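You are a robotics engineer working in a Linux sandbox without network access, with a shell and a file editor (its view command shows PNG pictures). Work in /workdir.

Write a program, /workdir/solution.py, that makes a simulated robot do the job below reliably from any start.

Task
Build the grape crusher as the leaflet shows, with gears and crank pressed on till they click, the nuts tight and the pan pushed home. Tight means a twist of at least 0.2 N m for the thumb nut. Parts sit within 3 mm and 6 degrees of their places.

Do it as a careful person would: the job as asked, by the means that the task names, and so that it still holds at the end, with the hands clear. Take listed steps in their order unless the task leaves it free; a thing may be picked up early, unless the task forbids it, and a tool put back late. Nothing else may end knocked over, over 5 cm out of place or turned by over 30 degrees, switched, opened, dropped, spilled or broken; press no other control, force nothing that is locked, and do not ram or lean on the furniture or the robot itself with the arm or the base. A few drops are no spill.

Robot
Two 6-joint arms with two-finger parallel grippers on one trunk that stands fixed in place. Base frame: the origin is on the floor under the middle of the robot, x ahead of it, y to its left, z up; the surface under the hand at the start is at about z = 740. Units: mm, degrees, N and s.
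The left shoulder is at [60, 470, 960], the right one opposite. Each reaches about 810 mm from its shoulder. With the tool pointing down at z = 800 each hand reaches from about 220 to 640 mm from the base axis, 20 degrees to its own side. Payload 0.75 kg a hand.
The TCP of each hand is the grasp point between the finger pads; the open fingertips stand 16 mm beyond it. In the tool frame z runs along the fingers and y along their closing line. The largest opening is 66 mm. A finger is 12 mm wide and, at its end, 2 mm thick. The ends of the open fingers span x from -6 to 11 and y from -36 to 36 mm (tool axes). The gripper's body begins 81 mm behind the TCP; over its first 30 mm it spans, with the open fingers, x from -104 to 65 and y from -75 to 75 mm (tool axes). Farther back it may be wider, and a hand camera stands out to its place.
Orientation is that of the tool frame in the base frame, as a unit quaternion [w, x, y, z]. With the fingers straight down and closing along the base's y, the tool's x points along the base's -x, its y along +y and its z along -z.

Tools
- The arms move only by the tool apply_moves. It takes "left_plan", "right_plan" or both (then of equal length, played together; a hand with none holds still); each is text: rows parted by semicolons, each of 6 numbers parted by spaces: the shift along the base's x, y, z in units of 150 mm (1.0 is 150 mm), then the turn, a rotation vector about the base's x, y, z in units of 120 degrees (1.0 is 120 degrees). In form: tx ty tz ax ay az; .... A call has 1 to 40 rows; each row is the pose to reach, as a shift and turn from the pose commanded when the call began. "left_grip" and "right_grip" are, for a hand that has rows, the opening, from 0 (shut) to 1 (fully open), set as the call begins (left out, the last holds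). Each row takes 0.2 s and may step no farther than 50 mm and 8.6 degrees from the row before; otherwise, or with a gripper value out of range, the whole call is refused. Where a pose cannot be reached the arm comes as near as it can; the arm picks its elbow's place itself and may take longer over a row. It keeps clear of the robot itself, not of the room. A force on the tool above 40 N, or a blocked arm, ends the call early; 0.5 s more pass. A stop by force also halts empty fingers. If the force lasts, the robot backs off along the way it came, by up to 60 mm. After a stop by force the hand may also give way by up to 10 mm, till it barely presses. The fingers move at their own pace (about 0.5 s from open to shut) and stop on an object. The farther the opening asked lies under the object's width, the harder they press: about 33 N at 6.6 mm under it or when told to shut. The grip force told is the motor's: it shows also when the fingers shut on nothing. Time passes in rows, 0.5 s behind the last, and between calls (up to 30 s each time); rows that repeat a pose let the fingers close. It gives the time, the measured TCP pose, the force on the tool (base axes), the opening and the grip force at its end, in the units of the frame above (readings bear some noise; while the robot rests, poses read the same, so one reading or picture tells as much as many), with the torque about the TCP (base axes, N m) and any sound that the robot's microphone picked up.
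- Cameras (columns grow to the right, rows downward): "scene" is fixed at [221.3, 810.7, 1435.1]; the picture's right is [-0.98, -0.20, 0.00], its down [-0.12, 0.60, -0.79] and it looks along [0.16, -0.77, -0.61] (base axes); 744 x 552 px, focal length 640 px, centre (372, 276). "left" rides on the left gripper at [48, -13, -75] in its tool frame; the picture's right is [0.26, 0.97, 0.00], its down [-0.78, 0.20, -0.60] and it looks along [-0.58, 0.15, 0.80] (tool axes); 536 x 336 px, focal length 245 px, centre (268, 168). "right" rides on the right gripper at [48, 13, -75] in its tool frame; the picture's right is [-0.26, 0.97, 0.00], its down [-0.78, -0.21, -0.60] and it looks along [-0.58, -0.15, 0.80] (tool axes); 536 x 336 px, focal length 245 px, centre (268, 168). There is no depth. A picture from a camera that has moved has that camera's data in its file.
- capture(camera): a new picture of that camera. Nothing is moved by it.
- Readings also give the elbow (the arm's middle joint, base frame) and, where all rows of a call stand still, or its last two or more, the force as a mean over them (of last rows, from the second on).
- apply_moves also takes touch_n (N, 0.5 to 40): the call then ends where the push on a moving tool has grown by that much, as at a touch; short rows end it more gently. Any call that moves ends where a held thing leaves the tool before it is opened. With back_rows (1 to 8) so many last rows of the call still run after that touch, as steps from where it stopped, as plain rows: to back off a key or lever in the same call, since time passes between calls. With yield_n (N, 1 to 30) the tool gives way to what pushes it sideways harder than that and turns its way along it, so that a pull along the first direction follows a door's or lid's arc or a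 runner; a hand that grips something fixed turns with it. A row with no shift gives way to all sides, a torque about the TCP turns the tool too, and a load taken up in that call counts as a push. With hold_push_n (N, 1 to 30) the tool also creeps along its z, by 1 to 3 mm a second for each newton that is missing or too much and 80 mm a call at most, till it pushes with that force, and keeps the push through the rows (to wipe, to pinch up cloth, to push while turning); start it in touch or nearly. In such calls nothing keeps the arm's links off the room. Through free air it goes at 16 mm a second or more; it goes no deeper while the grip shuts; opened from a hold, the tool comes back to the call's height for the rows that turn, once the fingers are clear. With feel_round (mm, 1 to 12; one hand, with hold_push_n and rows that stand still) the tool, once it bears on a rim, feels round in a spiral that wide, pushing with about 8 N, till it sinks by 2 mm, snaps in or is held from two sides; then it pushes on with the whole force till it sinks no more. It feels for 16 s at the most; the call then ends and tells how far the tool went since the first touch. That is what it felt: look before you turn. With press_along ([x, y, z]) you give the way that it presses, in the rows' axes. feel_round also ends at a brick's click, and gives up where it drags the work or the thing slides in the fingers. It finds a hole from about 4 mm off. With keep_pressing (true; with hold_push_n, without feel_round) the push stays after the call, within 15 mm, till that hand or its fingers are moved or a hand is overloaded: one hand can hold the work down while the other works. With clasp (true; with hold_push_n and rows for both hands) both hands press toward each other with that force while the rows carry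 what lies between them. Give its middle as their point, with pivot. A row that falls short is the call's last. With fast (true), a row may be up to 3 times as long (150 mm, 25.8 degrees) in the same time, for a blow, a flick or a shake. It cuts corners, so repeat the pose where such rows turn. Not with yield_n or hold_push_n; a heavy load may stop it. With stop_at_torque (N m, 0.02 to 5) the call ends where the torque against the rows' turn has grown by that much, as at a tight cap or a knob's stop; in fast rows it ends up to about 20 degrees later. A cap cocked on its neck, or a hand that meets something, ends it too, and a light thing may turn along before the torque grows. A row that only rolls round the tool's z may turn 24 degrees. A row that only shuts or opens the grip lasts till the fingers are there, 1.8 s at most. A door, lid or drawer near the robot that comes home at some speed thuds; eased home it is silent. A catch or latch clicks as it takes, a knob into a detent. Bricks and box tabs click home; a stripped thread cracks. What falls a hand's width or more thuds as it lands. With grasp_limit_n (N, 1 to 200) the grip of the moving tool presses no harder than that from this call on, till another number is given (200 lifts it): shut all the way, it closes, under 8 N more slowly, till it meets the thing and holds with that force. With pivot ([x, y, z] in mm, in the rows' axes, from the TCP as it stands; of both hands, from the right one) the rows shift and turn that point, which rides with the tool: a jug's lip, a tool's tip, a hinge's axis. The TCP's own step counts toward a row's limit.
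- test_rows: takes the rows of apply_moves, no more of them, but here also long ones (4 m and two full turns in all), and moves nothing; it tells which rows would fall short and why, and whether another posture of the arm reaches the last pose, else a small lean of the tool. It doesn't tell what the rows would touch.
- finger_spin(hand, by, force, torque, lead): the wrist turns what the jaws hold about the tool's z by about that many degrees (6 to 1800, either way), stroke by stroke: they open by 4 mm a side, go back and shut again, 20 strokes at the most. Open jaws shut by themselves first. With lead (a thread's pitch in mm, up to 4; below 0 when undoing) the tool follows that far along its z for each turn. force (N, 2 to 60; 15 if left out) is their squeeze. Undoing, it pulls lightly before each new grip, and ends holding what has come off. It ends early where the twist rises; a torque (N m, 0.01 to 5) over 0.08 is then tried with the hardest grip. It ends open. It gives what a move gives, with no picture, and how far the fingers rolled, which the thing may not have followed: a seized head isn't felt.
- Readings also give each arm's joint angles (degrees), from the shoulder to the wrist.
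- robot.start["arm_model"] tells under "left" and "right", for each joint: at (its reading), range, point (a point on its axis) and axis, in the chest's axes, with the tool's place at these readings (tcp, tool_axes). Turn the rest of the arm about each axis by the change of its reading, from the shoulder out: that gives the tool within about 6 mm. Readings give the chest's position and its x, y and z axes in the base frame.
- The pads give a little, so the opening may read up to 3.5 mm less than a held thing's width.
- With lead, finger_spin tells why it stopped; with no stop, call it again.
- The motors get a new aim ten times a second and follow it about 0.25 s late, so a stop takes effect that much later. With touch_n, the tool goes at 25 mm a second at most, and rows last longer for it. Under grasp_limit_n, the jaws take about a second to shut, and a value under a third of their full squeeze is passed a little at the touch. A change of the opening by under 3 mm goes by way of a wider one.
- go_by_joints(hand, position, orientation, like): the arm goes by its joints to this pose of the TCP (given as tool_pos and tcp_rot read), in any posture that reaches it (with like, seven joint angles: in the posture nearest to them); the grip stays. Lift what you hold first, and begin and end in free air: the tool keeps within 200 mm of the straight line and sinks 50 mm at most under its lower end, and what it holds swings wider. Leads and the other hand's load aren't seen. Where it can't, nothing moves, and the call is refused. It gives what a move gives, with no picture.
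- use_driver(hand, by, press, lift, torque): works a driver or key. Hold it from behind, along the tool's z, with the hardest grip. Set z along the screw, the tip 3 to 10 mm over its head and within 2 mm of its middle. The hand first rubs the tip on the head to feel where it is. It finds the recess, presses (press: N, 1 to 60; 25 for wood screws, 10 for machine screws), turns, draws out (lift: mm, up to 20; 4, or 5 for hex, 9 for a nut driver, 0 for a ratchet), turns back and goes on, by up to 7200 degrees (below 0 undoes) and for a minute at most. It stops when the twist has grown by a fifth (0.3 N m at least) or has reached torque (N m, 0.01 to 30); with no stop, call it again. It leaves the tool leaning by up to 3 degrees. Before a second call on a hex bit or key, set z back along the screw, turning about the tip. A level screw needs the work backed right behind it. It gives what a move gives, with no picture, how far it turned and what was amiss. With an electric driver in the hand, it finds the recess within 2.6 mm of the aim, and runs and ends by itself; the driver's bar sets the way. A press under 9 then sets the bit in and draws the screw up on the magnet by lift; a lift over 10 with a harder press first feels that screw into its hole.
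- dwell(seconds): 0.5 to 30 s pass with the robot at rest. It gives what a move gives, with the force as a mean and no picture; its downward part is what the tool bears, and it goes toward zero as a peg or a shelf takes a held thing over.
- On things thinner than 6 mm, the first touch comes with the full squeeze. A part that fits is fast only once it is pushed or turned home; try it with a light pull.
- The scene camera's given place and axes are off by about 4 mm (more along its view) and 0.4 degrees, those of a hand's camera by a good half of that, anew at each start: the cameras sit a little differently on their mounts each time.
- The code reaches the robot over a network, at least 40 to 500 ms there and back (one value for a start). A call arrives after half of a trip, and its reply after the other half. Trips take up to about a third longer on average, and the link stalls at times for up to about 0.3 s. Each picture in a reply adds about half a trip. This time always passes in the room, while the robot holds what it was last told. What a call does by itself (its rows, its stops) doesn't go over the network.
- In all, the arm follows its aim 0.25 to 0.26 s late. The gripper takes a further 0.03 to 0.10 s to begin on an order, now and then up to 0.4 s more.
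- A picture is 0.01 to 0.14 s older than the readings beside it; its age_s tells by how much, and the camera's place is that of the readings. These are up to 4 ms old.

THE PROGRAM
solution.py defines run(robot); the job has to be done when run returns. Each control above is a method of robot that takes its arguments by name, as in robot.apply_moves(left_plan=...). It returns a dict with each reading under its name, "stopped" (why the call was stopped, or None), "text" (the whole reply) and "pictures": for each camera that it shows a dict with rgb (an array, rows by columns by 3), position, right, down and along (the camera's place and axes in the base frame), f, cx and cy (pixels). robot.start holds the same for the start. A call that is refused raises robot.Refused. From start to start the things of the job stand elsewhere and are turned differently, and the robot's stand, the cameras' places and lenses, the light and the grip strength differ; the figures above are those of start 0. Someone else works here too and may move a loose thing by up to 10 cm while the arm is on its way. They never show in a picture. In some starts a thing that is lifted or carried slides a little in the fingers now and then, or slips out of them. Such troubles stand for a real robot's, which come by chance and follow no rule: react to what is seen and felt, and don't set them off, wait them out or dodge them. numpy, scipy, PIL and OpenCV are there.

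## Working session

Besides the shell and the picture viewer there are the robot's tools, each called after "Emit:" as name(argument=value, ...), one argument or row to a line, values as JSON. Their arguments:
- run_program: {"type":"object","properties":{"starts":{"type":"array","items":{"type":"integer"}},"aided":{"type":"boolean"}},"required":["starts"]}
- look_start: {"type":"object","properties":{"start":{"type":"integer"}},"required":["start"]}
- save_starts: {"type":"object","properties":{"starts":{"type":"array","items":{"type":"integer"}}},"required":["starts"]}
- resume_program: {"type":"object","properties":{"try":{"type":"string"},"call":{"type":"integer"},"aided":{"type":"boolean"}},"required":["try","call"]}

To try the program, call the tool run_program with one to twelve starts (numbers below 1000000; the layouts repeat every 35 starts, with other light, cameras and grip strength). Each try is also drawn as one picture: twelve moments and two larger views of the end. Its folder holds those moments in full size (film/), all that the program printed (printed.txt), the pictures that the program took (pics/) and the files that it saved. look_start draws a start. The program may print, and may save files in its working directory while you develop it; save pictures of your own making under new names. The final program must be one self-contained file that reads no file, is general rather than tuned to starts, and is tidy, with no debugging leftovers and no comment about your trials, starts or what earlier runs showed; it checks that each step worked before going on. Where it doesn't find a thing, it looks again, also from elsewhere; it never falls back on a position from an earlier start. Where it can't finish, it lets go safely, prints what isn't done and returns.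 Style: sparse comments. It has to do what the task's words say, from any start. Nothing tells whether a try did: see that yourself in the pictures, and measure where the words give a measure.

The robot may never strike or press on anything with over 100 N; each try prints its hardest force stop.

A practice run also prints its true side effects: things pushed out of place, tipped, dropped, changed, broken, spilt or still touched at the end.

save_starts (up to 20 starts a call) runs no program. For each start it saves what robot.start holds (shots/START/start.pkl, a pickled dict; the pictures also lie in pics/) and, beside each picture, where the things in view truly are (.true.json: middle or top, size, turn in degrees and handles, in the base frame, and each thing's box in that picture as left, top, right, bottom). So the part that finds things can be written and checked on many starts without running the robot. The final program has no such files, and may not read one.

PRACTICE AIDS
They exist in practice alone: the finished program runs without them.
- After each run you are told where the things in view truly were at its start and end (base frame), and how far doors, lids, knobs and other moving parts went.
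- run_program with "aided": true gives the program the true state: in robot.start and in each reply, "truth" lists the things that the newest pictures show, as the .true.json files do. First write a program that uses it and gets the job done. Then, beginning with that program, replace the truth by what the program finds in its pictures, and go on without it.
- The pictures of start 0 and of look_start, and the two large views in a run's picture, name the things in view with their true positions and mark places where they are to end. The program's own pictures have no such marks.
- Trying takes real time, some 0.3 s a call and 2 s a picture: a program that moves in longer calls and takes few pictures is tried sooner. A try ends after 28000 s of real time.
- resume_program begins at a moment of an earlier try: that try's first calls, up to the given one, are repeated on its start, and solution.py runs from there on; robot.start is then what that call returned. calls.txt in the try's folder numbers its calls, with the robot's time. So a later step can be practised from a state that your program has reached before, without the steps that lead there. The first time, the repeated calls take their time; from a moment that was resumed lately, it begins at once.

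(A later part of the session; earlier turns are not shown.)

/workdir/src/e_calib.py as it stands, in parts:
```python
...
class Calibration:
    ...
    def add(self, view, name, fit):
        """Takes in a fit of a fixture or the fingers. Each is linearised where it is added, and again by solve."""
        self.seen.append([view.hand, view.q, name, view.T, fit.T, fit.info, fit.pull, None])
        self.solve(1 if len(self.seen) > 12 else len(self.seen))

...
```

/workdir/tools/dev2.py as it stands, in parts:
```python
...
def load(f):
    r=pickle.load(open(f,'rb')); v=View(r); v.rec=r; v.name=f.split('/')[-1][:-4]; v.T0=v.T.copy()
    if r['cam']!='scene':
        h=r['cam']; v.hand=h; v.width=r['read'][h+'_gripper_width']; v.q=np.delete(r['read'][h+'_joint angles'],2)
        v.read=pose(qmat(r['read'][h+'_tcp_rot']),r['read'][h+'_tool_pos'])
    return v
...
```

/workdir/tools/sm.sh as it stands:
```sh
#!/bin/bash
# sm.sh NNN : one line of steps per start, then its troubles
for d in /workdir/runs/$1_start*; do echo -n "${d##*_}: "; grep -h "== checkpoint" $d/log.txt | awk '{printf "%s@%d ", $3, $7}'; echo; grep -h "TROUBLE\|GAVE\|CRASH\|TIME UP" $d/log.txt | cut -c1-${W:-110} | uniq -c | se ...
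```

Emit:
run_program(
  starts=[95,96,97,101,73,80,86,90,89,83,76,82],
  aided=true,
)

```text
start 95: the program ran to its end; ended at 464 s after 254 calls; force stops 0; side effects: none; picture: runs/042_start95/film.png
truly, at the start (base frame, mm): mash pan middle [371.0, 503.0, 773.0], turned 101.0 degrees; bearing block middle [292.0, 343.0, 748.0], turned 106.0 degrees; bearing block middle [651.0, 192.0, 748.0], turned -81.0 degrees; bearing block middle [385.0, 190.0, 748.0], turned 118.0 degrees; bearing block middle [314.0, 135.0, 748.0], turned 176.0 degrees; short shaft roller middle [458.0, -152.0, 776.0], turned -89.0 degrees; long shaft roller middle [449.0, -222.0, 776.0], turned -89.0 degrees; clamp bar middle [402.0, -375.0, 760.0], turned 172.0 degrees; clamp bar middle [627.0, -223.0, 760.0], turned -92.0 degrees; hopper middle [561.0, 415.0, 776.0], turned 63.0 degrees; gear middle [509.0, -287.0, 795.0], turned -89.0 degrees; gear middle [510.0, -351.0, 795.0], turned -89.0 degrees; crank middle [380.0, 305.0, 798.0], turned -98.0 degrees; thumb nut middle [384.0, 37.0, 748.0], turned 101.0 degrees; thumb nut middle [332.0, -15.0, 748.0], turned 157.0 degrees; thumb nut middle [346.0, -167.0, 759.0], turned -111.0 degrees
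truly, at the end (base frame, mm): mash pan middle [371.0, 503.0, 773.0], turned 101.0 degrees; bearing block middle [292.0, 343.0, 748.0], turned 106.0 degrees; bearing block middle [651.0, 192.0, 748.0], turned -81.0 degrees; bearing block middle [385.0, 190.0, 748.0], turned 118.0 degrees; bearing block middle [314.0, 135.0, 748.0], turned 176.0 degrees; short shaft roller middle [458.0, -152.0, 776.0], turned -89.0 degrees; long shaft roller middle [449.0, -222.0, 776.0], turned -89.0 degrees; clamp bar middle [402.0, -375.0, 760.0], turned 172.0 degrees; clamp bar middle [627.0, -223.0, 760.0], turned -92.0 degrees; hopper middle [561.0, 415.0, 776.0], turned 63.0 degrees; gear middle [509.0, -287.0, 795.0], turned -89.0 degrees; gear middle [510.0, -351.0, 795.0], turned -89.0 degrees; crank middle [380.0, 305.0, 798.0], turned -98.0 degrees; thumb nut middle [384.0, 37.0, 748.0], turned 101.0 degrees; thumb nut middle [417.0, -438.0, 748.0], turned -8.0 degrees; thumb nut middle [332.0, -15.0, 748.0], turned 157.0 degrees

start 96: the program ran to its end; ended at 1198 s after 781 calls; force stops 0; side effects: none; picture: runs/042_start96/film.png
truly, at the start (base frame, mm): mash pan middle [426.0, 497.0, 770.0], turned -26.0 degrees; bearing block middle [442.0, 321.0, 759.0], turned -38.0 degrees; bearing block middle [521.0, 221.0, 759.0], turned -46.0 degrees; bearing block middle [579.0, 219.0, 759.0], turned -108.0 degrees; bearing block middle [446.0, 212.0, 759.0], turned -106.0 degrees; short shaft roller middle [459.0, -138.0, 776.0], turned -90.0 degrees; long shaft roller middle [449.0, -208.0, 776.0], turned -90.0 degrees; clamp bar middle [576.0, -159.0, 760.0], turned 79.0 degrees; clamp bar middle [624.0, -236.0, 760.0], turned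 -90.0 degrees; hopper middle [575.0, 359.0, 776.0], turned 83.0 degrees; gear middle [507.0, -274.0, 795.0], turned -90.0 degrees; gear middle [507.0, -338.0, 795.0], turned -90.0 degrees; crank middle [398.0, 248.0, 798.0], turned -99.0 degrees; thumb nut middle [306.0, -164.0, 748.0], turned 137.0 degrees; thumb nut middle [561.0, -305.0, 759.0], turned -157.0 degrees; thumb nut middle [294.0, -265.0, 748.0], turned -117.0 degrees
truly, at the end (base frame, mm): mash pan middle [509.0, 49.0, 772.0], turned -90.0 degrees; short shaft roller middle [524.0, 70.0, 841.0], turned -91.0 degrees; long shaft roller middle [513.0, 28.0, 841.0], turned -90.0 degrees; clamp bar middle [478.0, 50.0, 856.0], turned 89.0 degrees; hopper middle [527.0, 50.0, 890.0], turned 90.0 degrees; gear middle [464.0, 71.0, 841.0], turned -90.0 degrees; gear middle [463.0, 28.0, 841.0], turned 89.0 degrees; crank middle [434.0, 29.0, 819.0], turned -90.0 degrees; thumb nut middle [578.0, 129.0, 882.0], turned 156.0 degrees; thumb nut middle [477.0, -31.0, 882.0], turned 141.0 degrees; thumb nut middle [478.0, 129.0, 882.0], turned -8.0 degrees; thumb nut middle [577.0, -31.0, 882.0], turned -71.0 degrees; cocktail napkin middle [455.0, 698.0, 755.0], its own corners [[432.0, 720.0, 744.0], [421.0, 820.0, 741.0], [444.0, 636.0, 773.0], [537.0, 652.0, 740.0]], 32% lying open; hopper board middle [485.0, 324.0, 787.0], turned -99.0 degrees

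start 97: the program ran to its end; ended at 563 s after 264 calls; force stops 0; side effects: none; picture: runs/042_start97/film.png
truly, at the start (base frame, mm): mash pan middle [415.0, 462.0, 771.0], turned -27.0 degrees; bearing block middle [366.0, 244.0, 759.0], turned 7.0 degrees; bearing block middle [385.0, 307.0, 759.0], turned -179.0 degrees; bearing block middle [616.0, 176.0, 759.0], turned -118.0 degrees; short shaft roller middle [495.0, -191.0, 776.0], turned -97.0 degrees; long shaft roller middle [477.0, -260.0, 776.0], turned -97.0 degrees; clamp bar middle [605.0, -304.0, 760.0], turned -97.0 degrees; clamp bar middle [676.0, -173.0, 757.0], turned 89.0 degrees; hopper middle [591.0, 327.0, 776.0], turned -143.0 degrees; gear middle [526.0, -332.0, 795.0], turned -97.0 degrees; gear middle [518.0, -396.0, 795.0], turned -97.0 degrees; crank middle [435.0, 227.0, 798.0], turned -97.0 degrees; thumb nut middle [293.0, -449.0, 748.0], turned -165.0 degrees; thumb nut middle [503.0, -436.0, 748.0], turned 52.0 degrees; thumb nut middle [316.0, -379.0, 748.0], turned 148.0 degrees; thumb nut middle [300.0, -259.0, 748.0], turned -144.0 degrees
truly, at the end (base frame, mm): mash pan middle [510.0, 0.0, 772.0], turned -90.0 degrees; bearing block middle [628.0, 61.0, 748.0], turned 29.0 degrees; bearing block middle [578.0, 21.0, 836.0], turned -90.0 degrees; bearing block middle [478.0, 21.0, 836.0], turned -91.0 degrees; bearing block middle [578.0, -21.0, 836.0], turned -91.0 degrees; short shaft roller middle [495.0, -191.0, 776.0], turned -97.0 degrees; long shaft roller middle [477.0, -260.0, 776.0], turned -97.0 degrees; clamp bar middle [605.0, -304.0, 760.0], turned -97.0 degrees; clamp bar middle [676.0, -173.0, 757.0], turned 89.0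 degrees; hopper middle [591.0, 327.0, 776.0], turned -143.0 degrees; gear middle [526.0, -332.0, 795.0], turned -97.0 degrees; gear middle [518.0, -396.0, 795.0], turned -97.0 degrees; crank middle [435.0, 227.0, 798.0], turned -97.0 degrees; thumb nut middle [293.0, -449.0, 748.0], turned -165.0 degrees; thumb nut middle [503.0, -436.0, 748.0], turned 52.0 degrees; thumb nut middle [316.0, -379.0, 748.0], turned 148.0 degrees

start 101: the program ran to its end; ended at 1231 s after 826 calls; force stops 0; side effects: none; picture: runs/042_start101/film.png
truly, at the start (base frame, mm): mash pan middle [276.0, 313.0, 771.0], turned -179.0 degrees; bearing block middle [620.0, 87.0, 748.0], turned -149.0 degrees; bearing block middle [460.0, 394.0, 748.0], turned -94.0 degrees; bearing block middle [345.0, 81.0, 748.0], turned 81.0 degrees; bearing block middle [288.0, -98.0, 748.0], turned -27.0 degrees; short shaft roller middle [405.0, -244.0, 776.0], turned -90.0 degrees; long shaft roller middle [395.0, -314.0, 776.0], turned -90.0 degrees; clamp bar middle [363.0, -508.0, 749.0], turned -171.0 degrees; clamp bar middle [586.0, -274.0, 760.0], turned 85.0 degrees; hopper middle [493.0, 231.0, 776.0], turned 64.0 degrees; gear middle [453.0, -380.0, 795.0], turned -90.0 degrees; gear middle [453.0, -444.0, 795.0], turned -90.0 degrees; crank middle [366.0, 153.0, 798.0], turned -90.0 degrees; thumb nut middle [514.0, -271.0, 759.0], turned 33.0 degrees; thumb nut middle [278.0, -202.0, 748.0], turned 121.0 degrees; thumb nut middle [445.0, -188.0, 748.0], turned 142.0 degrees
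truly, at the end (base frame, mm): mash pan middle [460.0, -49.0, 772.0], turned -90.0 degrees; long shaft roller middle [464.0, -71.0, 841.0], turned -90.0 degrees; clamp bar middle [428.0, -50.0, 856.0], turned 90.0 degrees; hopper middle [479.0, -51.0, 890.0], turned 90.0 degrees; gear middle [414.0, -29.0, 841.0], turned -91.0 degrees; gear middle [414.0, -72.0, 841.0], turned -90.0 degrees; crank middle [385.0, -76.0, 819.0], turned -90.0 degrees; thumb nut middle [528.0, -130.0, 882.0], turned -105.0 degrees; thumb nut middle [528.0, 30.0, 882.0], turned 129.0 degrees; thumb nut middle [428.0, 30.0, 882.0], turned 58.0 degrees; thumb nut middle [428.0, -130.0, 882.0], turned -144.0 degrees; cocktail napkin middle [406.0, 596.0, 754.0], its own corners [[382.0, 620.0, 744.0], [367.0, 722.0, 741.0], [396.0, 530.0, 771.0], [487.0, 552.0, 740.0]], 32% lying open; roller board middle [440.0, -342.0, 775.0], turned -90.0 degrees; hopper board middle [440.0, 242.0, 787.0], turned -90.0 degrees

start 73: the program ran to its end; ended at 1152 s after 734 calls; force stops 0; side effects: none; picture: runs/042_start73/film.png
truly, at the start (base frame, mm): mash pan middle [439.0, 346.0, 773.0], turned -170.0 degrees; bearing block middle [454.0, 457.0, 748.0], turned 70.0 degrees; bearing block middle [561.0, 184.0, 759.0], turned 154.0 degrees; bearing block middle [437.0, 135.0, 748.0], turned -99.0 degrees; bearing block middle [600.0, 135.0, 748.0], turned 73.0 degrees; short shaft roller middle [449.0, -205.0, 776.0], turned -90.0 degrees; long shaft roller middle [439.0, -275.0, 776.0], turned -90.0 degrees; clamp bar middle [693.0, -351.0, 749.0], turned -75.0 degrees; clamp bar middle [628.0, -219.0, 760.0], turned -92.0 degrees; hopper middle [661.0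, 331.0, 774.0], turned 42.0 degrees; crank middle [416.0, 203.0, 798.0], turned -90.0 degrees; thumb nut middle [589.0, -353.0, 759.0], turned 19.0 degrees; thumb nut middle [301.0, -421.0, 748.0], turned 129.0 degrees; thumb nut middle [394.0, -74.0, 748.0], turned 25.0 degrees; thumb nut middle [339.0, -338.0, 759.0], turned -35.0 degrees; crusher frame middle [515.0, 0.0, 811.0], turned -90.0 degrees
truly, at the end (base frame, mm): mash pan middle [510.0, 1.0, 772.0], turned -90.0 degrees; short shaft roller middle [524.0, 21.0, 841.0], turned -91.0 degrees; long shaft roller middle [514.0, -22.0, 841.0], turned -90.0 degrees; clamp bar middle [479.0, 0.0, 856.0], turned 90.0 degrees; clamp bar middle [578.0, 0.0, 856.0], turned -90.0 degrees; hopper middle [529.0, 1.0, 890.0], turned 90.0 degrees; gear middle [464.0, 22.0, 841.0], turned -91.0 degrees; gear middle [464.0, -22.0, 841.0], turned 90.0 degrees; crank middle [434.0, -27.0, 819.0], turned -90.0 degrees; thumb nut middle [578.0, -80.0, 882.0], turned 15.0 degrees; thumb nut middle [478.0, -80.0, 882.0], turned 6.0 degrees; thumb nut middle [578.0, 80.0, 882.0], turned 29.0 degrees; thumb nut middle [478.0, 80.0, 882.0], turned 41.0 degrees; cocktail napkin middle [455.0, 648.0, 755.0], its own corners [[432.0, 670.0, 744.0], [421.0, 770.0, 741.0], [444.0, 586.0, 773.0], [537.0, 602.0, 740.0]], 32% lying open; roller board middle [485.0, -303.0, 775.0], turned -90.0 degrees; hopper board middle [490.0, 292.0, 787.0], turned -90.0 degrees

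start 80: the program ran to its end; ended at 1499 s after 807 calls; force stops 0; side effects: none; picture: runs/042_start80/film.png
truly, at the start (base frame, mm): mash pan middle [326.0, 93.0, 771.0], turned 5.0 degrees; bearing block middle [366.0, -45.0, 748.0], turned 2.0 degrees; bearing block middle [437.0, 393.0, 748.0], turned 10.0 degrees; bearing block middle [666.0, 107.0, 748.0], turned -54.0 degrees; bearing block middle [322.0, -54.0, 748.0], turned 100.0 degrees; short shaft roller middle [455.0, -244.0, 776.0], turned -90.0 degrees; long shaft roller middle [444.0, -314.0, 776.0], turned -90.0 degrees; clamp bar middle [641.0, -432.0, 757.0], turned 135.0 degrees; clamp bar middle [316.0, -485.0, 749.0], turned -92.0 degrees; hopper middle [607.0, 279.0, 776.0], turned -148.0 degrees; gear middle [502.0, -380.0, 795.0], turned -90.0 degrees; gear middle [502.0, -444.0, 795.0], turned -90.0 degrees; crank middle [413.0, 124.0, 798.0], turned -86.0 degrees; thumb nut middle [452.0, -431.0, 759.0], turned -87.0 degrees; thumb nut middle [532.0, -508.0, 748.0], turned 77.0 degrees; thumb nut middle [579.0, -185.0, 748.0], turned -11.0 degrees
truly, at the end (base frame, mm): mash pan middle [510.0, -51.0, 772.0], turned -90.0 degrees; short shaft roller middle [524.0, -29.0, 841.0], turned -90.0 degrees; long shaft roller middle [514.0, -71.0, 841.0], turned -90.0 degrees; clamp bar middle [578.0, -50.0, 856.0], turned -90.0 degrees; clamp bar middle [479.0, -50.0, 856.0], turned -90.0 degrees; hopper middle [528.0, -50.0, 890.0], turned -90.0 degrees; gear middle [464.0, -29.0, 841.0], turned -90.0 degrees; gear middle [464.0, -71.0, 841.0], turned -90.0 degrees; crank middle [435.0, -76.0, 819.0], turned -90.0 degrees; thumb nut middle [478.0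, 30.0, 882.0], turned -159.0 degrees; thumb nut middle [478.0, -130.0, 882.0], turned 52.0 degrees; thumb nut middle [578.0, -130.0, 882.0], turned -6.0 degrees; thumb nut middle [578.0, 30.0, 882.0], turned -37.0 degrees; cocktail napkin middle [455.0, 598.0, 755.0], its own corners [[432.0, 620.0, 744.0], [421.0, 720.0, 741.0], [444.0, 536.0, 773.0], [537.0, 552.0, 740.0]], 32% lying open; roller board middle [490.0, -342.0, 775.0], turned -90.0 degrees

start 86: the program ran to its end; ended at 1160 s after 780 calls; force stops 0; side effects: none; picture: runs/042_start86/film.png
truly, at the start (base frame, mm): mash pan middle [359.0, 451.0, 770.0], turned 17.0 degrees; bearing block middle [510.0, 492.0, 748.0], turned -164.0 degrees; bearing block middle [292.0, 307.0, 748.0], turned -84.0 degrees; bearing block middle [321.0, 64.0, 748.0], turned 50.0 degrees; short shaft roller middle [455.0, -144.0, 776.0], turned -90.0 degrees; long shaft roller middle [445.0, -214.0, 776.0], turned -90.0 degrees; clamp bar middle [585.0, -326.0, 760.0], turned 89.0 degrees; clamp bar middle [620.0, -242.0, 760.0], turned -90.0 degrees; hopper middle [500.0, 326.0, 776.0], turned 6.0 degrees; gear middle [503.0, -280.0, 795.0], turned -90.0 degrees; gear middle [503.0, -344.0, 795.0], turned -90.0 degrees; crank middle [439.0, 218.0, 798.0], turned -82.0 degrees; thumb nut middle [710.0, -200.0, 748.0], turned -104.0 degrees; thumb nut middle [313.0, -335.0, 748.0], turned -55.0 degrees; thumb nut middle [328.0, 15.0, 748.0], turned 55.0 degrees; thumb nut middle [299.0, -165.0, 748.0], turned 51.0 degrees
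truly, at the end (base frame, mm): mash pan middle [510.0, 49.0, 772.0], turned -91.0 degrees; long shaft roller middle [513.0, 27.0, 841.0], turned -91.0 degrees; clamp bar middle [478.0, 50.0, 856.0], turned 90.0 degrees; clamp bar middle [578.0, 48.0, 856.0], turned -91.0 degrees; hopper middle [529.0, 48.0, 890.0], turned 90.0 degrees; gear middle [463.0, 71.0, 841.0], turned -91.0 degrees; gear middle [463.0, 28.0, 841.0], turned 89.0 degrees; crank middle [434.0, 29.0, 819.0], turned -91.0 degrees; thumb nut middle [477.0, -31.0, 882.0], turned -30.0 degrees; thumb nut middle [478.0, 129.0, 882.0], turned 82.0 degrees; thumb nut middle [578.0, 128.0, 882.0], turned 141.0 degrees; thumb nut middle [577.0, -32.0, 882.0], turned -20.0 degrees; cocktail napkin middle [455.0, 697.0, 755.0], its own corners [[432.0, 721.0, 743.0], [419.0, 820.0, 741.0], [446.0, 633.0, 767.0], [537.0, 652.0, 740.0]], 32% lying open; hopper board middle [500.0, 316.0, 787.0], turned -82.0 degrees

start 90: the program ran to its end; ended at 1370 s after 868 calls; force stops 0; side effects: none; picture: runs/042_start90/film.png
truly, at the start (base frame, mm): mash pan middle [427.0, 439.0, 773.0], turned 74.0 degrees; bearing block middle [317.0, 280.0, 759.0], turned -72.0 degrees; bearing block middle [670.0, 318.0, 748.0], turned -139.0 degrees; bearing block middle [367.0, 111.0, 748.0], turned 117.0 degrees; bearing block middle [311.0, -17.0, 748.0], turned -15.0 degrees; short shaft roller middle [442.0, -232.0, 776.0], turned -82.0 degrees; long shaft roller middle [441.0, -303.0, 776.0], turned -82.0 degrees; clamp bar middle [677.0, -343.0, 749.0], turned 83.0 degrees; clamp bar middle [619.0, -306.0, 760.0], turned -82.0 degrees; hopper middle [552.0, 305.0, 776.0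], turned -99.0 degrees; gear middle [508.0, -360.0, 795.0], turned -82.0 degrees; gear middle [517.0, -423.0, 795.0], turned -82.0 degrees; crank middle [382.0, 240.0, 798.0], turned -99.0 degrees; thumb nut middle [349.0, -92.0, 748.0], turned -40.0 degrees; thumb nut middle [434.0, -480.0, 752.0], turned 12.0 degrees; thumb nut middle [328.0, -345.0, 752.0], turned -83.0 degrees
truly, at the end (base frame, mm): mash pan middle [510.0, 0.0, 772.0], turned -89.0 degrees; short shaft roller middle [524.0, 21.0, 841.0], turned -90.0 degrees; long shaft roller middle [514.0, -22.0, 841.0], turned -90.0 degrees; clamp bar middle [479.0, 0.0, 856.0], turned 90.0 degrees; hopper middle [527.0, 1.0, 890.0], turned -90.0 degrees; gear middle [464.0, 21.0, 841.0], turned -90.0 degrees; gear middle [464.0, -22.0, 841.0], turned -90.0 degrees; crank middle [435.0, -27.0, 819.0], turned -90.0 degrees; thumb nut middle [578.0, 80.0, 882.0], turned 5.0 degrees; thumb nut middle [478.0, -80.0, 882.0], turned 142.0 degrees; thumb nut middle [478.0, 80.0, 882.0], turned 72.0 degrees; thumb nut middle [578.0, -80.0, 882.0], turned -94.0 degrees; cocktail napkin middle [456.0, 647.0, 755.0], its own corners [[432.0, 670.0, 744.0], [421.0, 770.0, 741.0], [447.0, 585.0, 771.0], [537.0, 602.0, 740.0]], 32% lying open; hopper board middle [468.0, 317.0, 787.0], turned -99.0 degrees; roller board middle [490.0, -324.0, 775.0], turned -82.0 degrees

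start 89: the program ran to its end; ended at 1296 s after 801 calls; force stops 0; side effects: none; picture: runs/042_start89/film.png
truly, at the start (base frame, mm): mash pan middle [402.0, 430.0, 773.0], turned -177.0 degrees; bearing block middle [326.0, 13.0, 748.0], turned -24.0 degrees; bearing block middle [300.0, 155.0, 748.0], turned -171.0 degrees; bearing block middle [478.0, 317.0, 759.0], turned -10.0 degrees; bearing block middle [642.0, 95.0, 748.0], turned -31.0 degrees; short shaft roller middle [448.0, -196.0, 776.0], turned -91.0 degrees; long shaft roller middle [437.0, -266.0, 776.0], turned -91.0 degrees; clamp bar middle [573.0, -326.0, 760.0], turned -91.0 degrees; clamp bar middle [612.0, -297.0, 760.0], turned -91.0 degrees; hopper middle [651.0, 316.0, 776.0], turned 176.0 degrees; gear middle [494.0, -333.0, 795.0], turned -91.0 degrees; gear middle [493.0, -397.0, 795.0], turned -91.0 degrees; crank middle [433.0, 246.0, 798.0], turned -93.0 degrees; thumb nut middle [591.0, -130.0, 748.0], turned -96.0 degrees; thumb nut middle [659.0, -253.0, 748.0], turned 90.0 degrees; thumb nut middle [375.0, -23.0, 748.0], turned -69.0 degrees
truly, at the end (base frame, mm): mash pan middle [510.0, 0.0, 772.0], turned -90.0 degrees; short shaft roller middle [524.0, 21.0, 841.0], turned -90.0 degrees; long shaft roller middle [514.0, -22.0, 841.0], turned -90.0 degrees; clamp bar middle [479.0, 0.0, 856.0], turned -90.0 degrees; hopper middle [527.0, 0.0, 890.0], turned 90.0 degrees; gear middle [464.0, 21.0, 841.0], turned -90.0 degrees; gear middle [464.0, -22.0, 841.0], turned 89.0 degrees; crank middle [434.0, -26.0, 819.0], turned -90.0 degrees; thumb nut middle [578.0, -80.0, 882.0], turned -144.0 degrees; thumb nut middle [478.0,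 -80.0, 882.0], turned 105.0 degrees; thumb nut middle [578.0, 80.0, 882.0], turned 104.0 degrees; thumb nut middle [478.0, 80.0, 882.0], turned 129.0 degrees; cocktail napkin middle [455.0, 648.0, 755.0], its own corners [[432.0, 670.0, 744.0], [421.0, 770.0, 741.0], [444.0, 586.0, 773.0], [537.0, 602.0, 740.0]], 32% lying open; roller board middle [482.0, -295.0, 775.0], turned -91.0 degrees; hopper board middle [511.0, 331.0, 787.0], turned -93.0 degrees

start 83: the program ran to its end; ended at 668 s after 306 calls; force stops 0; side effects: none; picture: runs/042_start83/film.png
truly, at the start (base frame, mm): mash pan middle [393.0, 330.0, 773.0], turned -19.0 degrees; bearing block middle [482.0, 184.0, 759.0], turned -106.0 degrees; bearing block middle [621.0, 41.0, 748.0], turned 179.0 degrees; bearing block middle [334.0, 209.0, 748.0], turned 6.0 degrees; bearing block middle [492.0, 116.0, 749.0], turned 43.0 degrees; short shaft roller middle [487.0, -243.0, 776.0], turned -91.0 degrees; long shaft roller middle [476.0, -313.0, 776.0], turned -91.0 degrees; clamp bar middle [591.0, -311.0, 760.0], turned 89.0 degrees; clamp bar middle [506.0, -541.0, 749.0], turned -15.0 degrees; hopper middle [620.0, 357.0, 776.0], turned -6.0 degrees; gear middle [532.0, -380.0, 795.0], turned -91.0 degrees; gear middle [530.0, -444.0, 795.0], turned -91.0 degrees; crank middle [426.0, 184.0, 798.0], turned -97.0 degrees; thumb nut middle [586.0, -489.0, 752.0], turned -8.0 degrees; thumb nut middle [306.0, -190.0, 748.0], turned -63.0 degrees; thumb nut middle [307.0, -453.0, 748.0], turned 134.0 degrees
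truly, at the end (base frame, mm): mash pan middle [510.0, -50.0, 772.0], turned -89.0 degrees; bearing block middle [578.0, -71.0, 836.0], turned 90.0 degrees; bearing block middle [649.0, 36.0, 748.0], turned 164.0 degrees; bearing block middle [478.0, -29.0, 836.0], turned -90.0 degrees; bearing block middle [578.0, -29.0, 836.0], turned 90.0 degrees; short shaft roller middle [487.0, -243.0, 776.0], turned -91.0 degrees; long shaft roller middle [476.0, -313.0, 776.0], turned -91.0 degrees; clamp bar middle [591.0, -311.0, 760.0], turned 89.0 degrees; clamp bar middle [506.0, -541.0, 749.0], turned -15.0 degrees; hopper middle [620.0, 357.0, 776.0], turned -6.0 degrees; gear middle [532.0, -380.0, 795.0], turned -91.0 degrees; gear middle [530.0, -444.0, 795.0], turned -91.0 degrees; crank middle [426.0, 184.0, 798.0], turned -97.0 degrees; thumb nut middle [586.0, -489.0, 752.0], turned -8.0 degrees; thumb nut middle [306.0, -190.0, 748.0], turned -63.0 degrees; thumb nut middle [307.0, -453.0, 748.0], turned 134.0 degrees

start 76: the program ran to its end; ended at 1410 s after 790 calls; force stops 0; side effects: none; picture: runs/042_start76/film.png
truly, at the start (base frame, mm): mash pan middle [373.0, 262.0, 773.0], turned -66.0 degrees; bearing block middle [399.0, -106.0, 748.0], turned -114.0 degrees; bearing block middle [313.0, 117.0, 748.0], turned 6.0 degrees; bearing block middle [600.0, 138.0, 759.0], turned -179.0 degrees; bearing block middle [629.0, 17.0, 748.0], turned 50.0 degrees; short shaft roller middle [455.0, -294.0, 776.0], turned -90.0 degrees; long shaft roller middle [445.0, -364.0, 776.0], turned -90.0 degrees; clamp bar middle [701.0, -403.0, 750.0], turned -180.0 degrees; clamp bar middle [694.0, -344.0, 750.0], turned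 -171.0 degrees; hopper middle [576.0, 334.0, 776.0], turned -107.0 degrees; gear middle [503.0, -430.0, 795.0], turned -90.0 degrees; gear middle [503.0, -494.0, 795.0], turned -90.0 degrees; crank middle [450.0, 104.0, 798.0], turned -86.0 degrees; thumb nut middle [306.0, -355.0, 748.0], turned -84.0 degrees; thumb nut middle [398.0, -535.0, 752.0], turned 179.0 degrees; thumb nut middle [635.0, -460.0, 759.0], turned -125.0 degrees
truly, at the end (base frame, mm): mash pan middle [510.0, -100.0, 772.0], turned -90.0 degrees; short shaft roller middle [524.0, -79.0, 841.0], turned -90.0 degrees; long shaft roller middle [514.0, -120.0, 841.0], turned -90.0 degrees; clamp bar middle [579.0, -100.0, 856.0], turned -90.0 degrees; clamp bar middle [479.0, -100.0, 856.0], turned -90.0 degrees; hopper middle [528.0, -100.0, 890.0], turned -90.0 degrees; gear middle [464.0, -79.0, 841.0], turned -90.0 degrees; gear middle [464.0, -120.0, 841.0], turned -90.0 degrees; crank middle [435.0, -121.0, 819.0], turned -90.0 degrees; thumb nut middle [478.0, -20.0, 882.0], turned 101.0 degrees; thumb nut middle [478.0, -180.0, 882.0], turned 39.0 degrees; thumb nut middle [578.0, -180.0, 882.0], turned -113.0 degrees; thumb nut middle [578.0, -20.0, 882.0], turned -95.0 degrees; cocktail napkin middle [455.0, 548.0, 755.0], its own corners [[432.0, 570.0, 744.0], [421.0, 670.0, 741.0], [444.0, 486.0, 773.0], [537.0, 502.0, 740.0]], 32% lying open; roller board middle [490.0, -392.0, 775.0], turned -90.0 degrees

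start 82: the program ran to its end; ended at 1139 s after 719 calls; force stops 0; side effects: none; picture: runs/042_start82/film.png
truly, at the start (base frame, mm): mash pan middle [429.0, 474.0, 768.0], turned 141.0 degrees; bearing block middle [614.0, 129.0, 748.0], turned 106.0 degrees; bearing block middle [495.0, 240.0, 759.0], turned -117.0 degrees; bearing block middle [337.0, -30.0, 748.0], turned 44.0 degrees; bearing block middle [358.0, 133.0, 748.0], turned 59.0 degrees; short shaft roller middle [469.0, -211.0, 776.0], turned -88.0 degrees; long shaft roller middle [461.0, -282.0, 776.0], turned -88.0 degrees; clamp bar middle [376.0, -493.0, 749.0], turned -163.0 degrees; clamp bar middle [697.0, -229.0, 749.0], turned -95.0 degrees; hopper middle [637.0, 340.0, 776.0], turned -71.0 degrees; gear middle [521.0, -346.0, 795.0], turned -88.0 degrees; gear middle [523.0, -410.0, 795.0], turned -88.0 degrees; crank middle [434.0, 210.0, 798.0], turned -89.0 degrees; thumb nut middle [615.0, -301.0, 759.0], turned 81.0 degrees; thumb nut middle [643.0, -443.0, 752.0], turned 16.0 degrees; thumb nut middle [382.0, -409.0, 759.0], turned -164.0 degrees
truly, at the end (base frame, mm): mash pan middle [510.0, 0.0, 772.0], turned -90.0 degrees; bearing block middle [478.0, 21.0, 836.0], turned -90.0 degrees; long shaft roller middle [514.0, -22.0, 841.0], turned -90.0 degrees; clamp bar middle [479.0, 0.0, 856.0], turned 90.0 degrees; clamp bar middle [578.0, 0.0, 856.0], turned 90.0 degrees; hopper middle [528.0, 0.0, 890.0], turned -90.0 degrees; gear middle [464.0, 22.0, 841.0], turned -90.0 degrees; gear middle [464.0, -22.0, 841.0], turned -90.0 degrees; crank middle [435.0, -23.0, 819.0], turned -90.0 degrees; thumb nut middle [578.0, 80.0, 882.0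], turned -175.0 degrees; thumb nut middle [478.0, 80.0, 882.0], turned 118.0 degrees; thumb nut middle [478.0, -80.0, 882.0], turned 71.0 degrees; thumb nut middle [578.0, -80.0, 882.0], turned -29.0 degrees; cocktail napkin middle [455.0, 648.0, 755.0], its own corners [[432.0, 670.0, 744.0], [421.0, 770.0, 741.0], [444.0, 586.0, 773.0], [537.0, 602.0, 740.0]], 32% lying open; roller board middle [507.0, -308.0, 775.0], turned -88.0 degrees
```

```bash
cd /workdir; W=140 tools/sm.sh 042
```

```text
start101: stock@95 pan@222 block1@284 block2@349 block3@402 block4@477 short@520 long@552 bar1@595 bar2@655 yellow@698 red@745 hopper@795 nut1@893 nut2@932 nut3@1000 nut4@1137 crank@1212 lastcheck@1226 
    1 TROUBLE block2 a block has moved
    1 TROUBLE block3 a block was not where it had been seen
    1 TROUBLE nut4 a nut does not go in
    1 TROUBLE crank a pose is out of reach
start73: stock@85 pan@255 block1@318 block2@409 block3@472 block4@531 short@572 long@603 bar1@708 bar2@772 yellow@817 red@880 hopper@933 nut1@973 nut2@1012 nut3@1048 nut4@1087 crank@1138 lastcheck@1145 
    1 TROUBLE pan a nut was not where it had been seen
    1 TROUBLE bar1 the right arm was stopped on its way: stopped in row 11 (right hand): the held thing left the tool; the commanded pose is now t
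start76: stock@70 pan@255 block1@320 block2@382 block3@475 block4@558 short@599 long@642 bar1@727 bar2@786 yellow@842 red@884 hopper@956 nut1@1099 nut2@1148 nut3@1197 nut4@1252 crank@1393 lastcheck@1404 
    1 TROUBLE block1 a block has moved
    1 TROUBLE block1 a block was not where it had been seen
    1 TROUBLE crank the crank does not click
start80: stock@89 pan@302 block1@442 block2@551 block3@659 block4@771 short@814 long@850 bar1@904 bar2@1014 yellow@1082 red@1142 hopper@1197 nut1@1256 nut2@1304 nut3@1358 nut4@1406 crank@1479 lastcheck@1493 
    1 TROUBLE block1 a pose is out of reach
    1 TROUBLE block2 a pose is out of reach
    1 TROUBLE block3 the fingers did not close on a block as they should
    1 TROUBLE block4 a block was not where it had been seen
start82: stock@83 pan@233 block1@293 block2@346 block3@390 block4@437 short@478 long@509 bar1@573 bar2@645 yellow@688 red@740 hopper@785 nut1@863 nut2@940 nut3@976 nut4@1065 crank@1124 lastcheck@1133 
start83: stock@98 pan@201 block1@446 block2@565 block3@639 
    1 TROUBLE block1 no hand reaches a block
    6 TROUBLE block4 no hand reaches a block
    1 GAVE UP block4
start86: stock@92 pan@260 block1@304 block2@382 block3@426 block4@512 short@549 long@588 bar1@659 bar2@693 yellow@744 red@791 hopper@843 nut1@898 nut2@949 nut3@1061 nut4@1103 crank@1146 lastcheck@1154 
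start89: stock@271 pan@444 block1@509 block2@580 block3@625 block4@717 short@760 long@789 bar1@836 bar2@904 yellow@944 red@1028 hopper@1074 nut1@1110 nut2@1159 nut3@1211 nut4@1239 crank@1282 lastcheck@1290 
start90: stock@83 pan@211 block1@304 block2@445 block3@513 block4@784 short@826 long@855 bar1@905 bar2@956 yellow@994 red@1049 hopper@1121 nut1@1159 nut2@1204 nut3@1244 nut4@1290 crank@1352 lastcheck@1364 
    1 TROUBLE block2 a block does not go in
    1 TROUBLE block4 the left arm was stopped on its way: stopped in row 12 (left hand): the held thing left the tool; the commanded pose is now t
    1 TROUBLE block4 a block does not go in
start95: 
    6 TROUBLE stock the hopper board is not found
    1 GAVE UP stock
start96: stock@107 pan@216 block1@301 block2@390 block3@454 block4@490 short@526 long@566 bar1@631 bar2@700 yellow@764 red@808 hopper@872 nut1@907 nut2@967 nut3@1037 nut4@1122 crank@1181 lastcheck@1191 
start97: stock@155 pan@229 block1@292 block2@466 block3@527 
    1 TROUBLE block2 no hand reaches a block
    1 TROUBLE block2 a block does not go in
    6 TROUBLE block4 no hand reaches a block
    1 GAVE UP block4
```

```bash
cd /workdir; grep -v "^  view" runs/042_start95/log.txt | head -24 | cut -c1-150; for s in 83 97; do echo; grep -n "inspect ('block\|nudge\|no hand\|best_plan block loose.* inf" runs/042_start$s/log.txt | cut -c1-170 | head -24; done
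```

```text
    cal frame sup 0.78 size 1653 strain 1.08 [-0.81  2.12  3.03 11.45 -2.57 -9.2 ]
    cal frame sup 0.79 size 1884 strain 4.88 [  0.44   0.97  -1.04 -15.36  -3.23  -3.69]
    cal frame sup 0.81 size 1901 strain 0.72 [ 0.18 -0.06 -0.04 -0.58  1.07 -1.19]
    cal frame sup 0.82 size 1672 strain 2.14 [ 0.43 -3.02  2.51  3.15  3.67  8.58]
    cal frame sup 0.80 size 1756 strain 2.66 [-1.11  0.72  0.21 -1.73 -5.3  -6.41]
    cal frame sup 0.83 size 2097 strain 0.88 [ 0.    0.06  0.14  0.8  -0.64 -0.02]
    cal frame sup 0.90 size 236 strain 2.05 [ 0.11  0.05  0.06 -1.69  1.5   0.03]
    cal frame sup 0.79 size 226 strain 1.28 [-0.34 -0.1  -0.18 -0.21 -3.4   1.24]
    cal frame sup 0.78 size 1479 strain 1.61 [-0.03 -0.05 -0.   -0.4   0.5  -0.26]
    cal frame sup 0.75 size 631 strain 2.19 [-0.19 -0.01 -0.12 -0.04 -0.53  0.23]
    cal frame sup 0.76 size 1797 strain 1.56 [-0.14 -0.02  0.   -0.4   0.15 -0.05]
    cal frame sup 0.83 size 391 strain 1.44 [-0.04  0.04  0.02  0.04 -0.75  0.62]
TROUBLE stock the hopper board is not found
  regain done t 76.50 
    cal frame sup 0.80 size 1592 strain 0.77 [-0.92  2.35  2.5   1.33 -5.21 -2.34]
    cal frame sup 0.79 size 1897 strain 4.20 [-0.77 -0.06  0.09 -0.34  0.99  0.73]
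    cal frame sup 0.76 size 1852 strain 2.48 [-0.03  0.05 -0.01 -1.94  0.25 -0.84]
    cal frame sup 0.82 size 1677 strain 2.11 [ 0.4  -2.98  2.55  3.84  3.32  8.13]
    cal frame sup 0.80 size 1713 strain 2.83 [-1.06  0.77  0.42 -2.09 -4.65 -6.61]
    cal frame sup 0.83 size 2079 strain 1.29 [ 0.03  0.07  0.22  0.24 -0.58  0.06]
    cal frame sup 0.88 size 1273 strain 0.68 [ 0.04  0.09  0.06 -0.37  0.08 -0.35]
    cal frame sup 0.84 size 683 strain 0.81 [-0.01 -0.06 -0.02  0.95  0.47  0.24]
    cal frame sup 0.78 size 525 strain 3.57 [-0.15  0.03 -0.03  1.47 -0.75  1.8 ]
    cal frame sup 0.80 size 708 strain 2.44 [ 0.04 -0.17  0.07  0.91  0.37 -0.27]

83:  inspect ('block',) [620.19  34.62 747.19] -> block [620.18  35.57 747.63] [-0.01 -0.02  1.  ] 0.59 0.85 clue 1.00 
84:  best_plan block loose [620.18  35.57 747.63] inf [] 
85:    nudge [1. 0. 0.] 25 left [ 0.38 -0.66 -0.64]
91:  inspect ('block',) [645.18  35.57 747.63] -> block [647.86  29.41 747.39] [-0.01 -0.02  1.  ] 0.57 0.84 clue 1.00 
92:  best_plan block loose [647.86  29.41 747.39] inf [] 
93:TROUBLE block1 no hand reaches a block
101:  inspect ('block',) [491.43 111.61 749.23] -> block [491.46 112.01 748.78] [ 1.   -0.01  0.01] 0.69 0.82 clue 1.00 
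159:  inspect ('block',) [482.05 180.28 759.93] -> block [482.28 180.81 759.56] [-0.    0.03  1.  ] 0.64 0.84 clue 1.00 
191:  inspect ('block',) [333.68 206.52 747.75] -> block [334.4  207.13 747.94] [-0.01 -0.    1.  ] 0.66 0.82 clue 1.00 
211:  best_plan block loose [647.86  29.41 747.39] inf [] 
212:TROUBLE block4 no hand reaches a block
214:  best_plan block loose [647.86  29.41 747.39] inf [] 
215:TROUBLE block4 no hand reaches a block
217:  best_plan block loose [647.86  29.41 747.39] inf [] 
218:TROUBLE block4 no hand reaches a block
220:  best_plan block loose [647.86  29.41 747.39] inf [] 
221:TROUBLE block4 no hand reaches a block
223:  best_plan block loose [647.86  29.41 747.39] inf [] 
224:TROUBLE block4 no hand reaches a block
226:  best_plan block loose [647.86  29.41 747.39] inf [] 
227:TROUBLE block4 no hand reaches a block

99:  inspect ('block',) [370.27 246.12 759.06] -> block [369.64 246.68 759.19] [-0.   -0.01  1.  ] 0.70 0.84 clue 1.00 
126:  inspect ('block',) [631.94  62.   746.98] -> block [632.21  59.92 745.25] [-0.01  0.02  1.  ] 0.56 0.84 clue 1.00 
127:  best_plan block loose [632.21  59.92 745.25] inf [] 
128:TROUBLE block2 no hand reaches a block
135:  inspect ('block',) [620.55 176.59 758.96] -> block [620.2  177.36 758.32] [-0.01 -0.    1.  ] 0.67 0.82 clue 1.00 
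194:  inspect ('block',) [389.9  309.51 759.82] -> block [387.71 309.29 759.78] [-0.01  0.01  1.  ] 0.69 0.84 clue 1.00 
214:  best_plan block loose [632.21  59.92 745.25] inf [] 
215:TROUBLE block4 no hand reaches a block
217:  best_plan block loose [632.21  59.92 745.25] inf [] 
218:TROUBLE block4 no hand reaches a block
220:  best_plan block loose [632.21  59.92 745.25] inf [] 
221:TROUBLE block4 no hand reaches a block
223:  best_plan block loose [632.21  59.92 745.25] inf [] 
224:TROUBLE block4 no hand reaches a block
226:  best_plan block loose [632.21  59.92 745.25] inf [] 
227:TROUBLE block4 no hand reaches a block
229:  best_plan block loose [632.21  59.92 745.25] inf [] 
230:TROUBLE block4 no hand reaches a block
```

View /workdir/runs/042_start83/film.png

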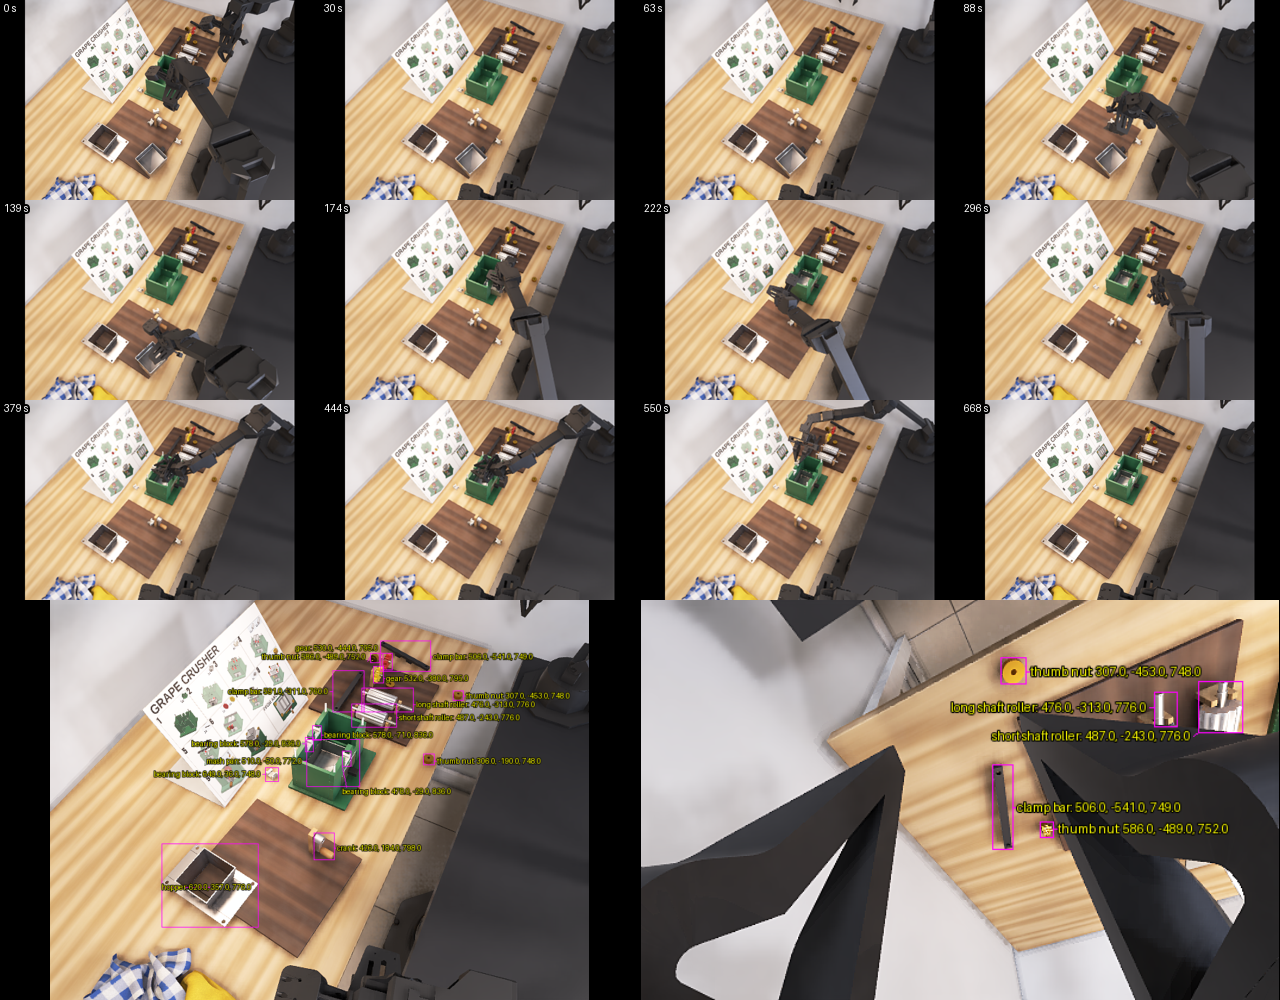

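```bash
cd /workdir; ls shots | wc -l; cat src/c_kin.py; cat tools/feas.py | head -40; cat > /tmp/d43.py <<'EOF'
import glob,json,pickle,numpy as np
seen={}
for d in sorted(glob.glob('/workdir/shots/*')):
    n=int(d.split('/')[-1]); L=[]
    for f in glob.glob(d+'/**/*.true.json',recursive=True):
        j=json.load(open(f)); L+= j if isinstance(j,list) else j.get('things',[])
    fr=[t for t in L if 'frame' in t['name']]
    if not fr: print(n,'no frame'); continue
    F=np.array(fr[0]['centre'][:2])+[13,0]
    for t in L:
        if any(k in t['name'] for k in ('block','nut','bar')):
            r=np.array(t['centre'][:2])-F
            if r[0]>40 and abs(r[1])<170: seen.setdefault(n%35,set()).add((t['name'][-5:],tuple(F.round()),tuple(r.round()),round(t['yaw'])))
for k in sorted(seen): print(k,[(a,[int(x) for x in b],[int(x) for x in c],d) for a,b,c,d in seen[k]])
EOF
python /tmp/d43.py
```

```text
35


# ---------------------------------------------------------------- the arms' geometry

SIDE = {'left': -1, 'right': 1}
RANGE = np.array([[-100, -90, 24, -145, 10, -168], [110, 69.7, 168, 145, 119, 168.0]])
DOWN = np.diag([-1.0, 1.0, -1.0])
STIFFNESS = np.array([1.15, 3.5, 2.8, 1.1, 1.2, 0.38])  # N m a degree
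TIP = np.array([2.5, 0, 16.0])
UPPER, FORE, HAND = np.array([59.6, 0, 299.9]), 300.0, 199.7


def shoulder(h):
    return np.array([60, -470 * SIDE[h], 960.0])


def chain(h, q):
    """The tool's pose, and each joint's axis and a point on it."""
    s = SIDE[h]
    A = rot(Z, s * q[0]) @ rot(Y, q[1])
    B = A @ rot(Y, q[2])
    C = B @ rot(Z, s * q[3])
    R = C @ rot(Y, q[4]) @ rot(Z, s * q[5])
    base = shoulder(h)
    elbow = base + A @ UPPER
    wrist = elbow + B[:, 2] * FORE
    axes = np.array([s * Z, A[:, 1], A[:, 1], s * B[:, 2], C[:, 1], s * R[:, 2]])
    return pose(R, wrist + R[:, 2] * HAND), axes, np.array([base, base, elbow, wrist, wrist, wrist])


def fk(h, q):
    return chain(h, q)[0]


def jacobian(h, q):
    T, axes, points = chain(h, q)
    return np.hstack([axes, np.cross(axes, T[:3, 3] - points) * math.pi / 180]).T


def ik(h, T):
    """The joint angles for the poses T with the elbow up and the wrist unflipped; NaN where they are out of reach."""
    s, R = SIDE[h], T[..., :3, :3]
    x, y, z = np.moveaxis(T[..., :3, 3] - R[..., 2] * HAND - shoulder(h), -1, 0)
    upper, kink = norm(UPPER), math.atan2(UPPER[0], UPPER[2])
    d = np.sqrt(x * x + y * y + z * z)
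    d = np.where((d > 130) & (d < upper + FORE - 0.3), d, np.nan)
    q0 = np.arctan2(y, x)
    q1 = np.arctan2(np.hypot(x, y), z) - np.arccos((upper ** 2 + d * d - FORE ** 2) / (2 * upper * d)) - kink
    q2 = math.pi + kink - np.arccos((upper ** 2 + FORE ** 2 - d * d) / (2 * upper * FORE))
    c0, s0, c, n = (f(a)[..., None] for a in (q0, q1 + q2) for f in (np.cos, np.sin))
    out, side = c0 * R[..., 0, :] + s0 * R[..., 1, :], c0 * R[..., 1, :] - s0 * R[..., 0, :]
    up, along = c * out - n * R[..., 2, :], n * out + c * R[..., 2, :]
    q3, q4, q5 = np.arctan2(side[..., 2], up[..., 2]), np.arccos(np.clip(along[..., 2], -1, 1)), np.arctan2(along[..., 1], -along[..., 0])
    return np.degrees(np.stack([s * q0, q1, q2, s * q3, q4, s * q5], -1))


def within_reach(h, T):
    """The pose T, drawn toward the shoulder if the arm would have to stretch for it."""
    out = T[:3, 3] - T[:3, 2] * HAND - shoulder(h)
    return shifted(T, -unit(out) * max(norm(out) - 599, 0))


def strain(q):
    """How awkward a posture is: 0 well inside the joints' working range, infinite outside it."""
    room = np.minimum(q - RANGE[0], RANGE[1] - q)
    cost = np.maximum(1 - room / [20, 17, 25, 60, 20, 25], 0) ** 2 @ [1, 1, 2, 1, 1, 1] + 2.5 * np.maximum(1 - room[..., 1] / 2.5, 0) ** 2
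    return np.where((room > 0).all(-1), cost, np.inf)


def leverage(h, q):
    """Each joint's share of the arm's weight, about 1 with the arm stretched out level."""
    T, axes, points = chain(h, q)
    masses = [(1, (points[1] + points[2]) / 2, 0.8), (2, (points[2] + points[3]) / 2, 0.9), (4, T[:3, 3] - T[:3, 2] * 120, 0.9)]
    torque = np.zeros(6)
    for last, p, m in masses:
        torque[:last + 1] += m * (np.cross(p - points, -Z) * axes).sum(1)[:last + 1]
    return torque / [1, 1200, 500, 72, 72, 1]
exec(open('/workdir/tools/dev2.py').read())
def say(*a): pass
class FA:
    def __init__(s,h): s.h=h; s.held=None; s.q=PARKED
def fake(x,y,seed=None):
    b=Builder.__new__(Builder); b.cal=Calibration(); b.things=[]; b.cal.base['frame']=at(x,y,740); b.frame=b.add('frame',FRAME,np.eye(4),'frame'); b.wall=y+WALL; b.shunned=[]
    if seed is not None: b.cal.x[:44]=np.random.default_rng(seed).normal(size=44)*np.tile(b.cal.ARM,2)*0.8
    b.add('leaflet',LEAFLET,at(198,0,0),'frame'); b.arms={h:FA(h) for h in SIDE}; return b
def best_at(b,kind,st):
    th=Thing(b.cal,kind,SHAPES[kind],st[0].T); out={}
    gs=[g for g in grasps_of(kind) if usable(kind,*g[:2])]; G=np.array([g[0] for g in gs]); S=spins(kind); others=b.around()
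    for h in SIDE:
        T=np.array([s.tools(G,S) for s in st]); c=np.array([b.reach_costs(h,t,s.way)+s.cost/2+b.blindness(h,at(*s.way)@t) for t,s in zip(T,st)])+np.array([g[2] for g in gs])[:,None]/2
        for i in np.argsort(c.ravel())[:300]:
            k=np.unravel_index(i,c.shape); key=h,int(gs[k[1]][1])
            if not c[k]<out.get(key,(np.inf,))[0]: continue
            e=c[k]+b.crowding(th,Grasp(b.arms[h],T[k],gs[k[1]][1],st[k[0]],T[k]@inv(G[k[1]])),others,0.7)
            if e<out.get(key,(np.inf,))[0]: out[key]=(e,angle(T[k][:3,2],-Z),k[0],k[1])
    return ' '.join('%s%d:%.1f/l%d/s%d'%(h[0].upper(),w,*v[:3]) for (h,w),v in sorted(out.items(),key=lambda i:i[1][0])[:2]) or 'NONE'
FRAMES=((480,-150),(480,-50),(480,55),(530,-150),(530,-100),(535,-50),(535,0),(530,50),(581,-50),(578,-100))
0 no frame
1 no frame
10 no frame
11 no frame
12 no frame
13 no frame
14 no frame
15 no frame
16 no frame
17 no frame
18 no frame
19 no frame
2 no frame
20 no frame
21 no frame
22 no frame
23 no frame
24 no frame
25 no frame
26 no frame
27 no frame
28 no frame
29 no frame
3 no frame
30 no frame
31 no frame
32 no frame
33 no frame
34 no frame
4 no frame
5 no frame
6 no frame
7 no frame
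8 no frame
9 no frame
```

```bash
cd /workdir; ls shots/13 shots/13/pics; head -c 900 shots/13/pics/*scene*.true.json; cat tools/feas.py | tail -5
```

```text
shots/13:
pics
start.pkl

shots/13/pics:
000_left.json
000_left.png
000_left.true.json
000_right.json
000_right.png
000_right.true.json
000_scene.json
000_scene.png
000_scene.true.json
{"time_s": 0.0, "things": [{"name": "mash pan", "centre": [393.0, 330.0, 773.0], "size": [89.0, 124.0, 44.0], "yaw": -19.0, "tilt": 0, "foot_top_z": [751.0, 795.0], "box": [296, 397, 386, 492]}, {"name": "bearing block", "centre": [482.0, 184.0, 759.0], "size": [28.0, 18.0, 17.0], "yaw": -106.0, "tilt": 0, "foot_top_z": [751.0, 768.0], "box": [337, 328, 355, 350]}, {"name": "bearing block", "centre": [621.0, 41.0, 748.0], "size": [28.0, 18.0, 17.0], "yaw": 179.0, "tilt": 0, "foot_top_z": [740.0, 757.0], "box": [313, 238, 332, 256]}, {"name": "bearing block", "centre": [334.0, 209.0, 748.0], "size": [28.0, 18.0, 17.0], "yaw": 6.0, "tilt": 0, "foot_top_z": [740.0, 757.0], "box": [410, 386, 431, 406]}, {"name": "bearing block", "centre": [492.0, 116.0, 749.0], "size": [28.0, 18.0, 17.0], "yaw": 43.0, "tilt": 90, "foot_top_z": [740.0, 758.0], "box": [354, 300, 372, 316]}, {"name": "short sha            if not c[k]<out.get(key,(np.inf,))[0]: continue
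            e=c[k]+b.crowding(th,Grasp(b.arms[h],T[k],gs[k[1]][1],st[k[0]],T[k]@inv(G[k[1]])),others,0.7)
            if e<out.get(key,(np.inf,))[0]: out[key]=(e,angle(T[k][:3,2],-Z),k[0],k[1])
    return ' '.join('%s%d:%.1f/l%d/s%d'%(h[0].upper(),w,*v[:3]) for (h,w),v in sorted(out.items(),key=lambda i:i[1][0])[:2]) or 'NONE'
FRAMES=((480,-150),(480,-50),(480,55),(530,-150),(530,-100),(535,-50),(535,0),(530,50),(581,-50),(578,-100))
```

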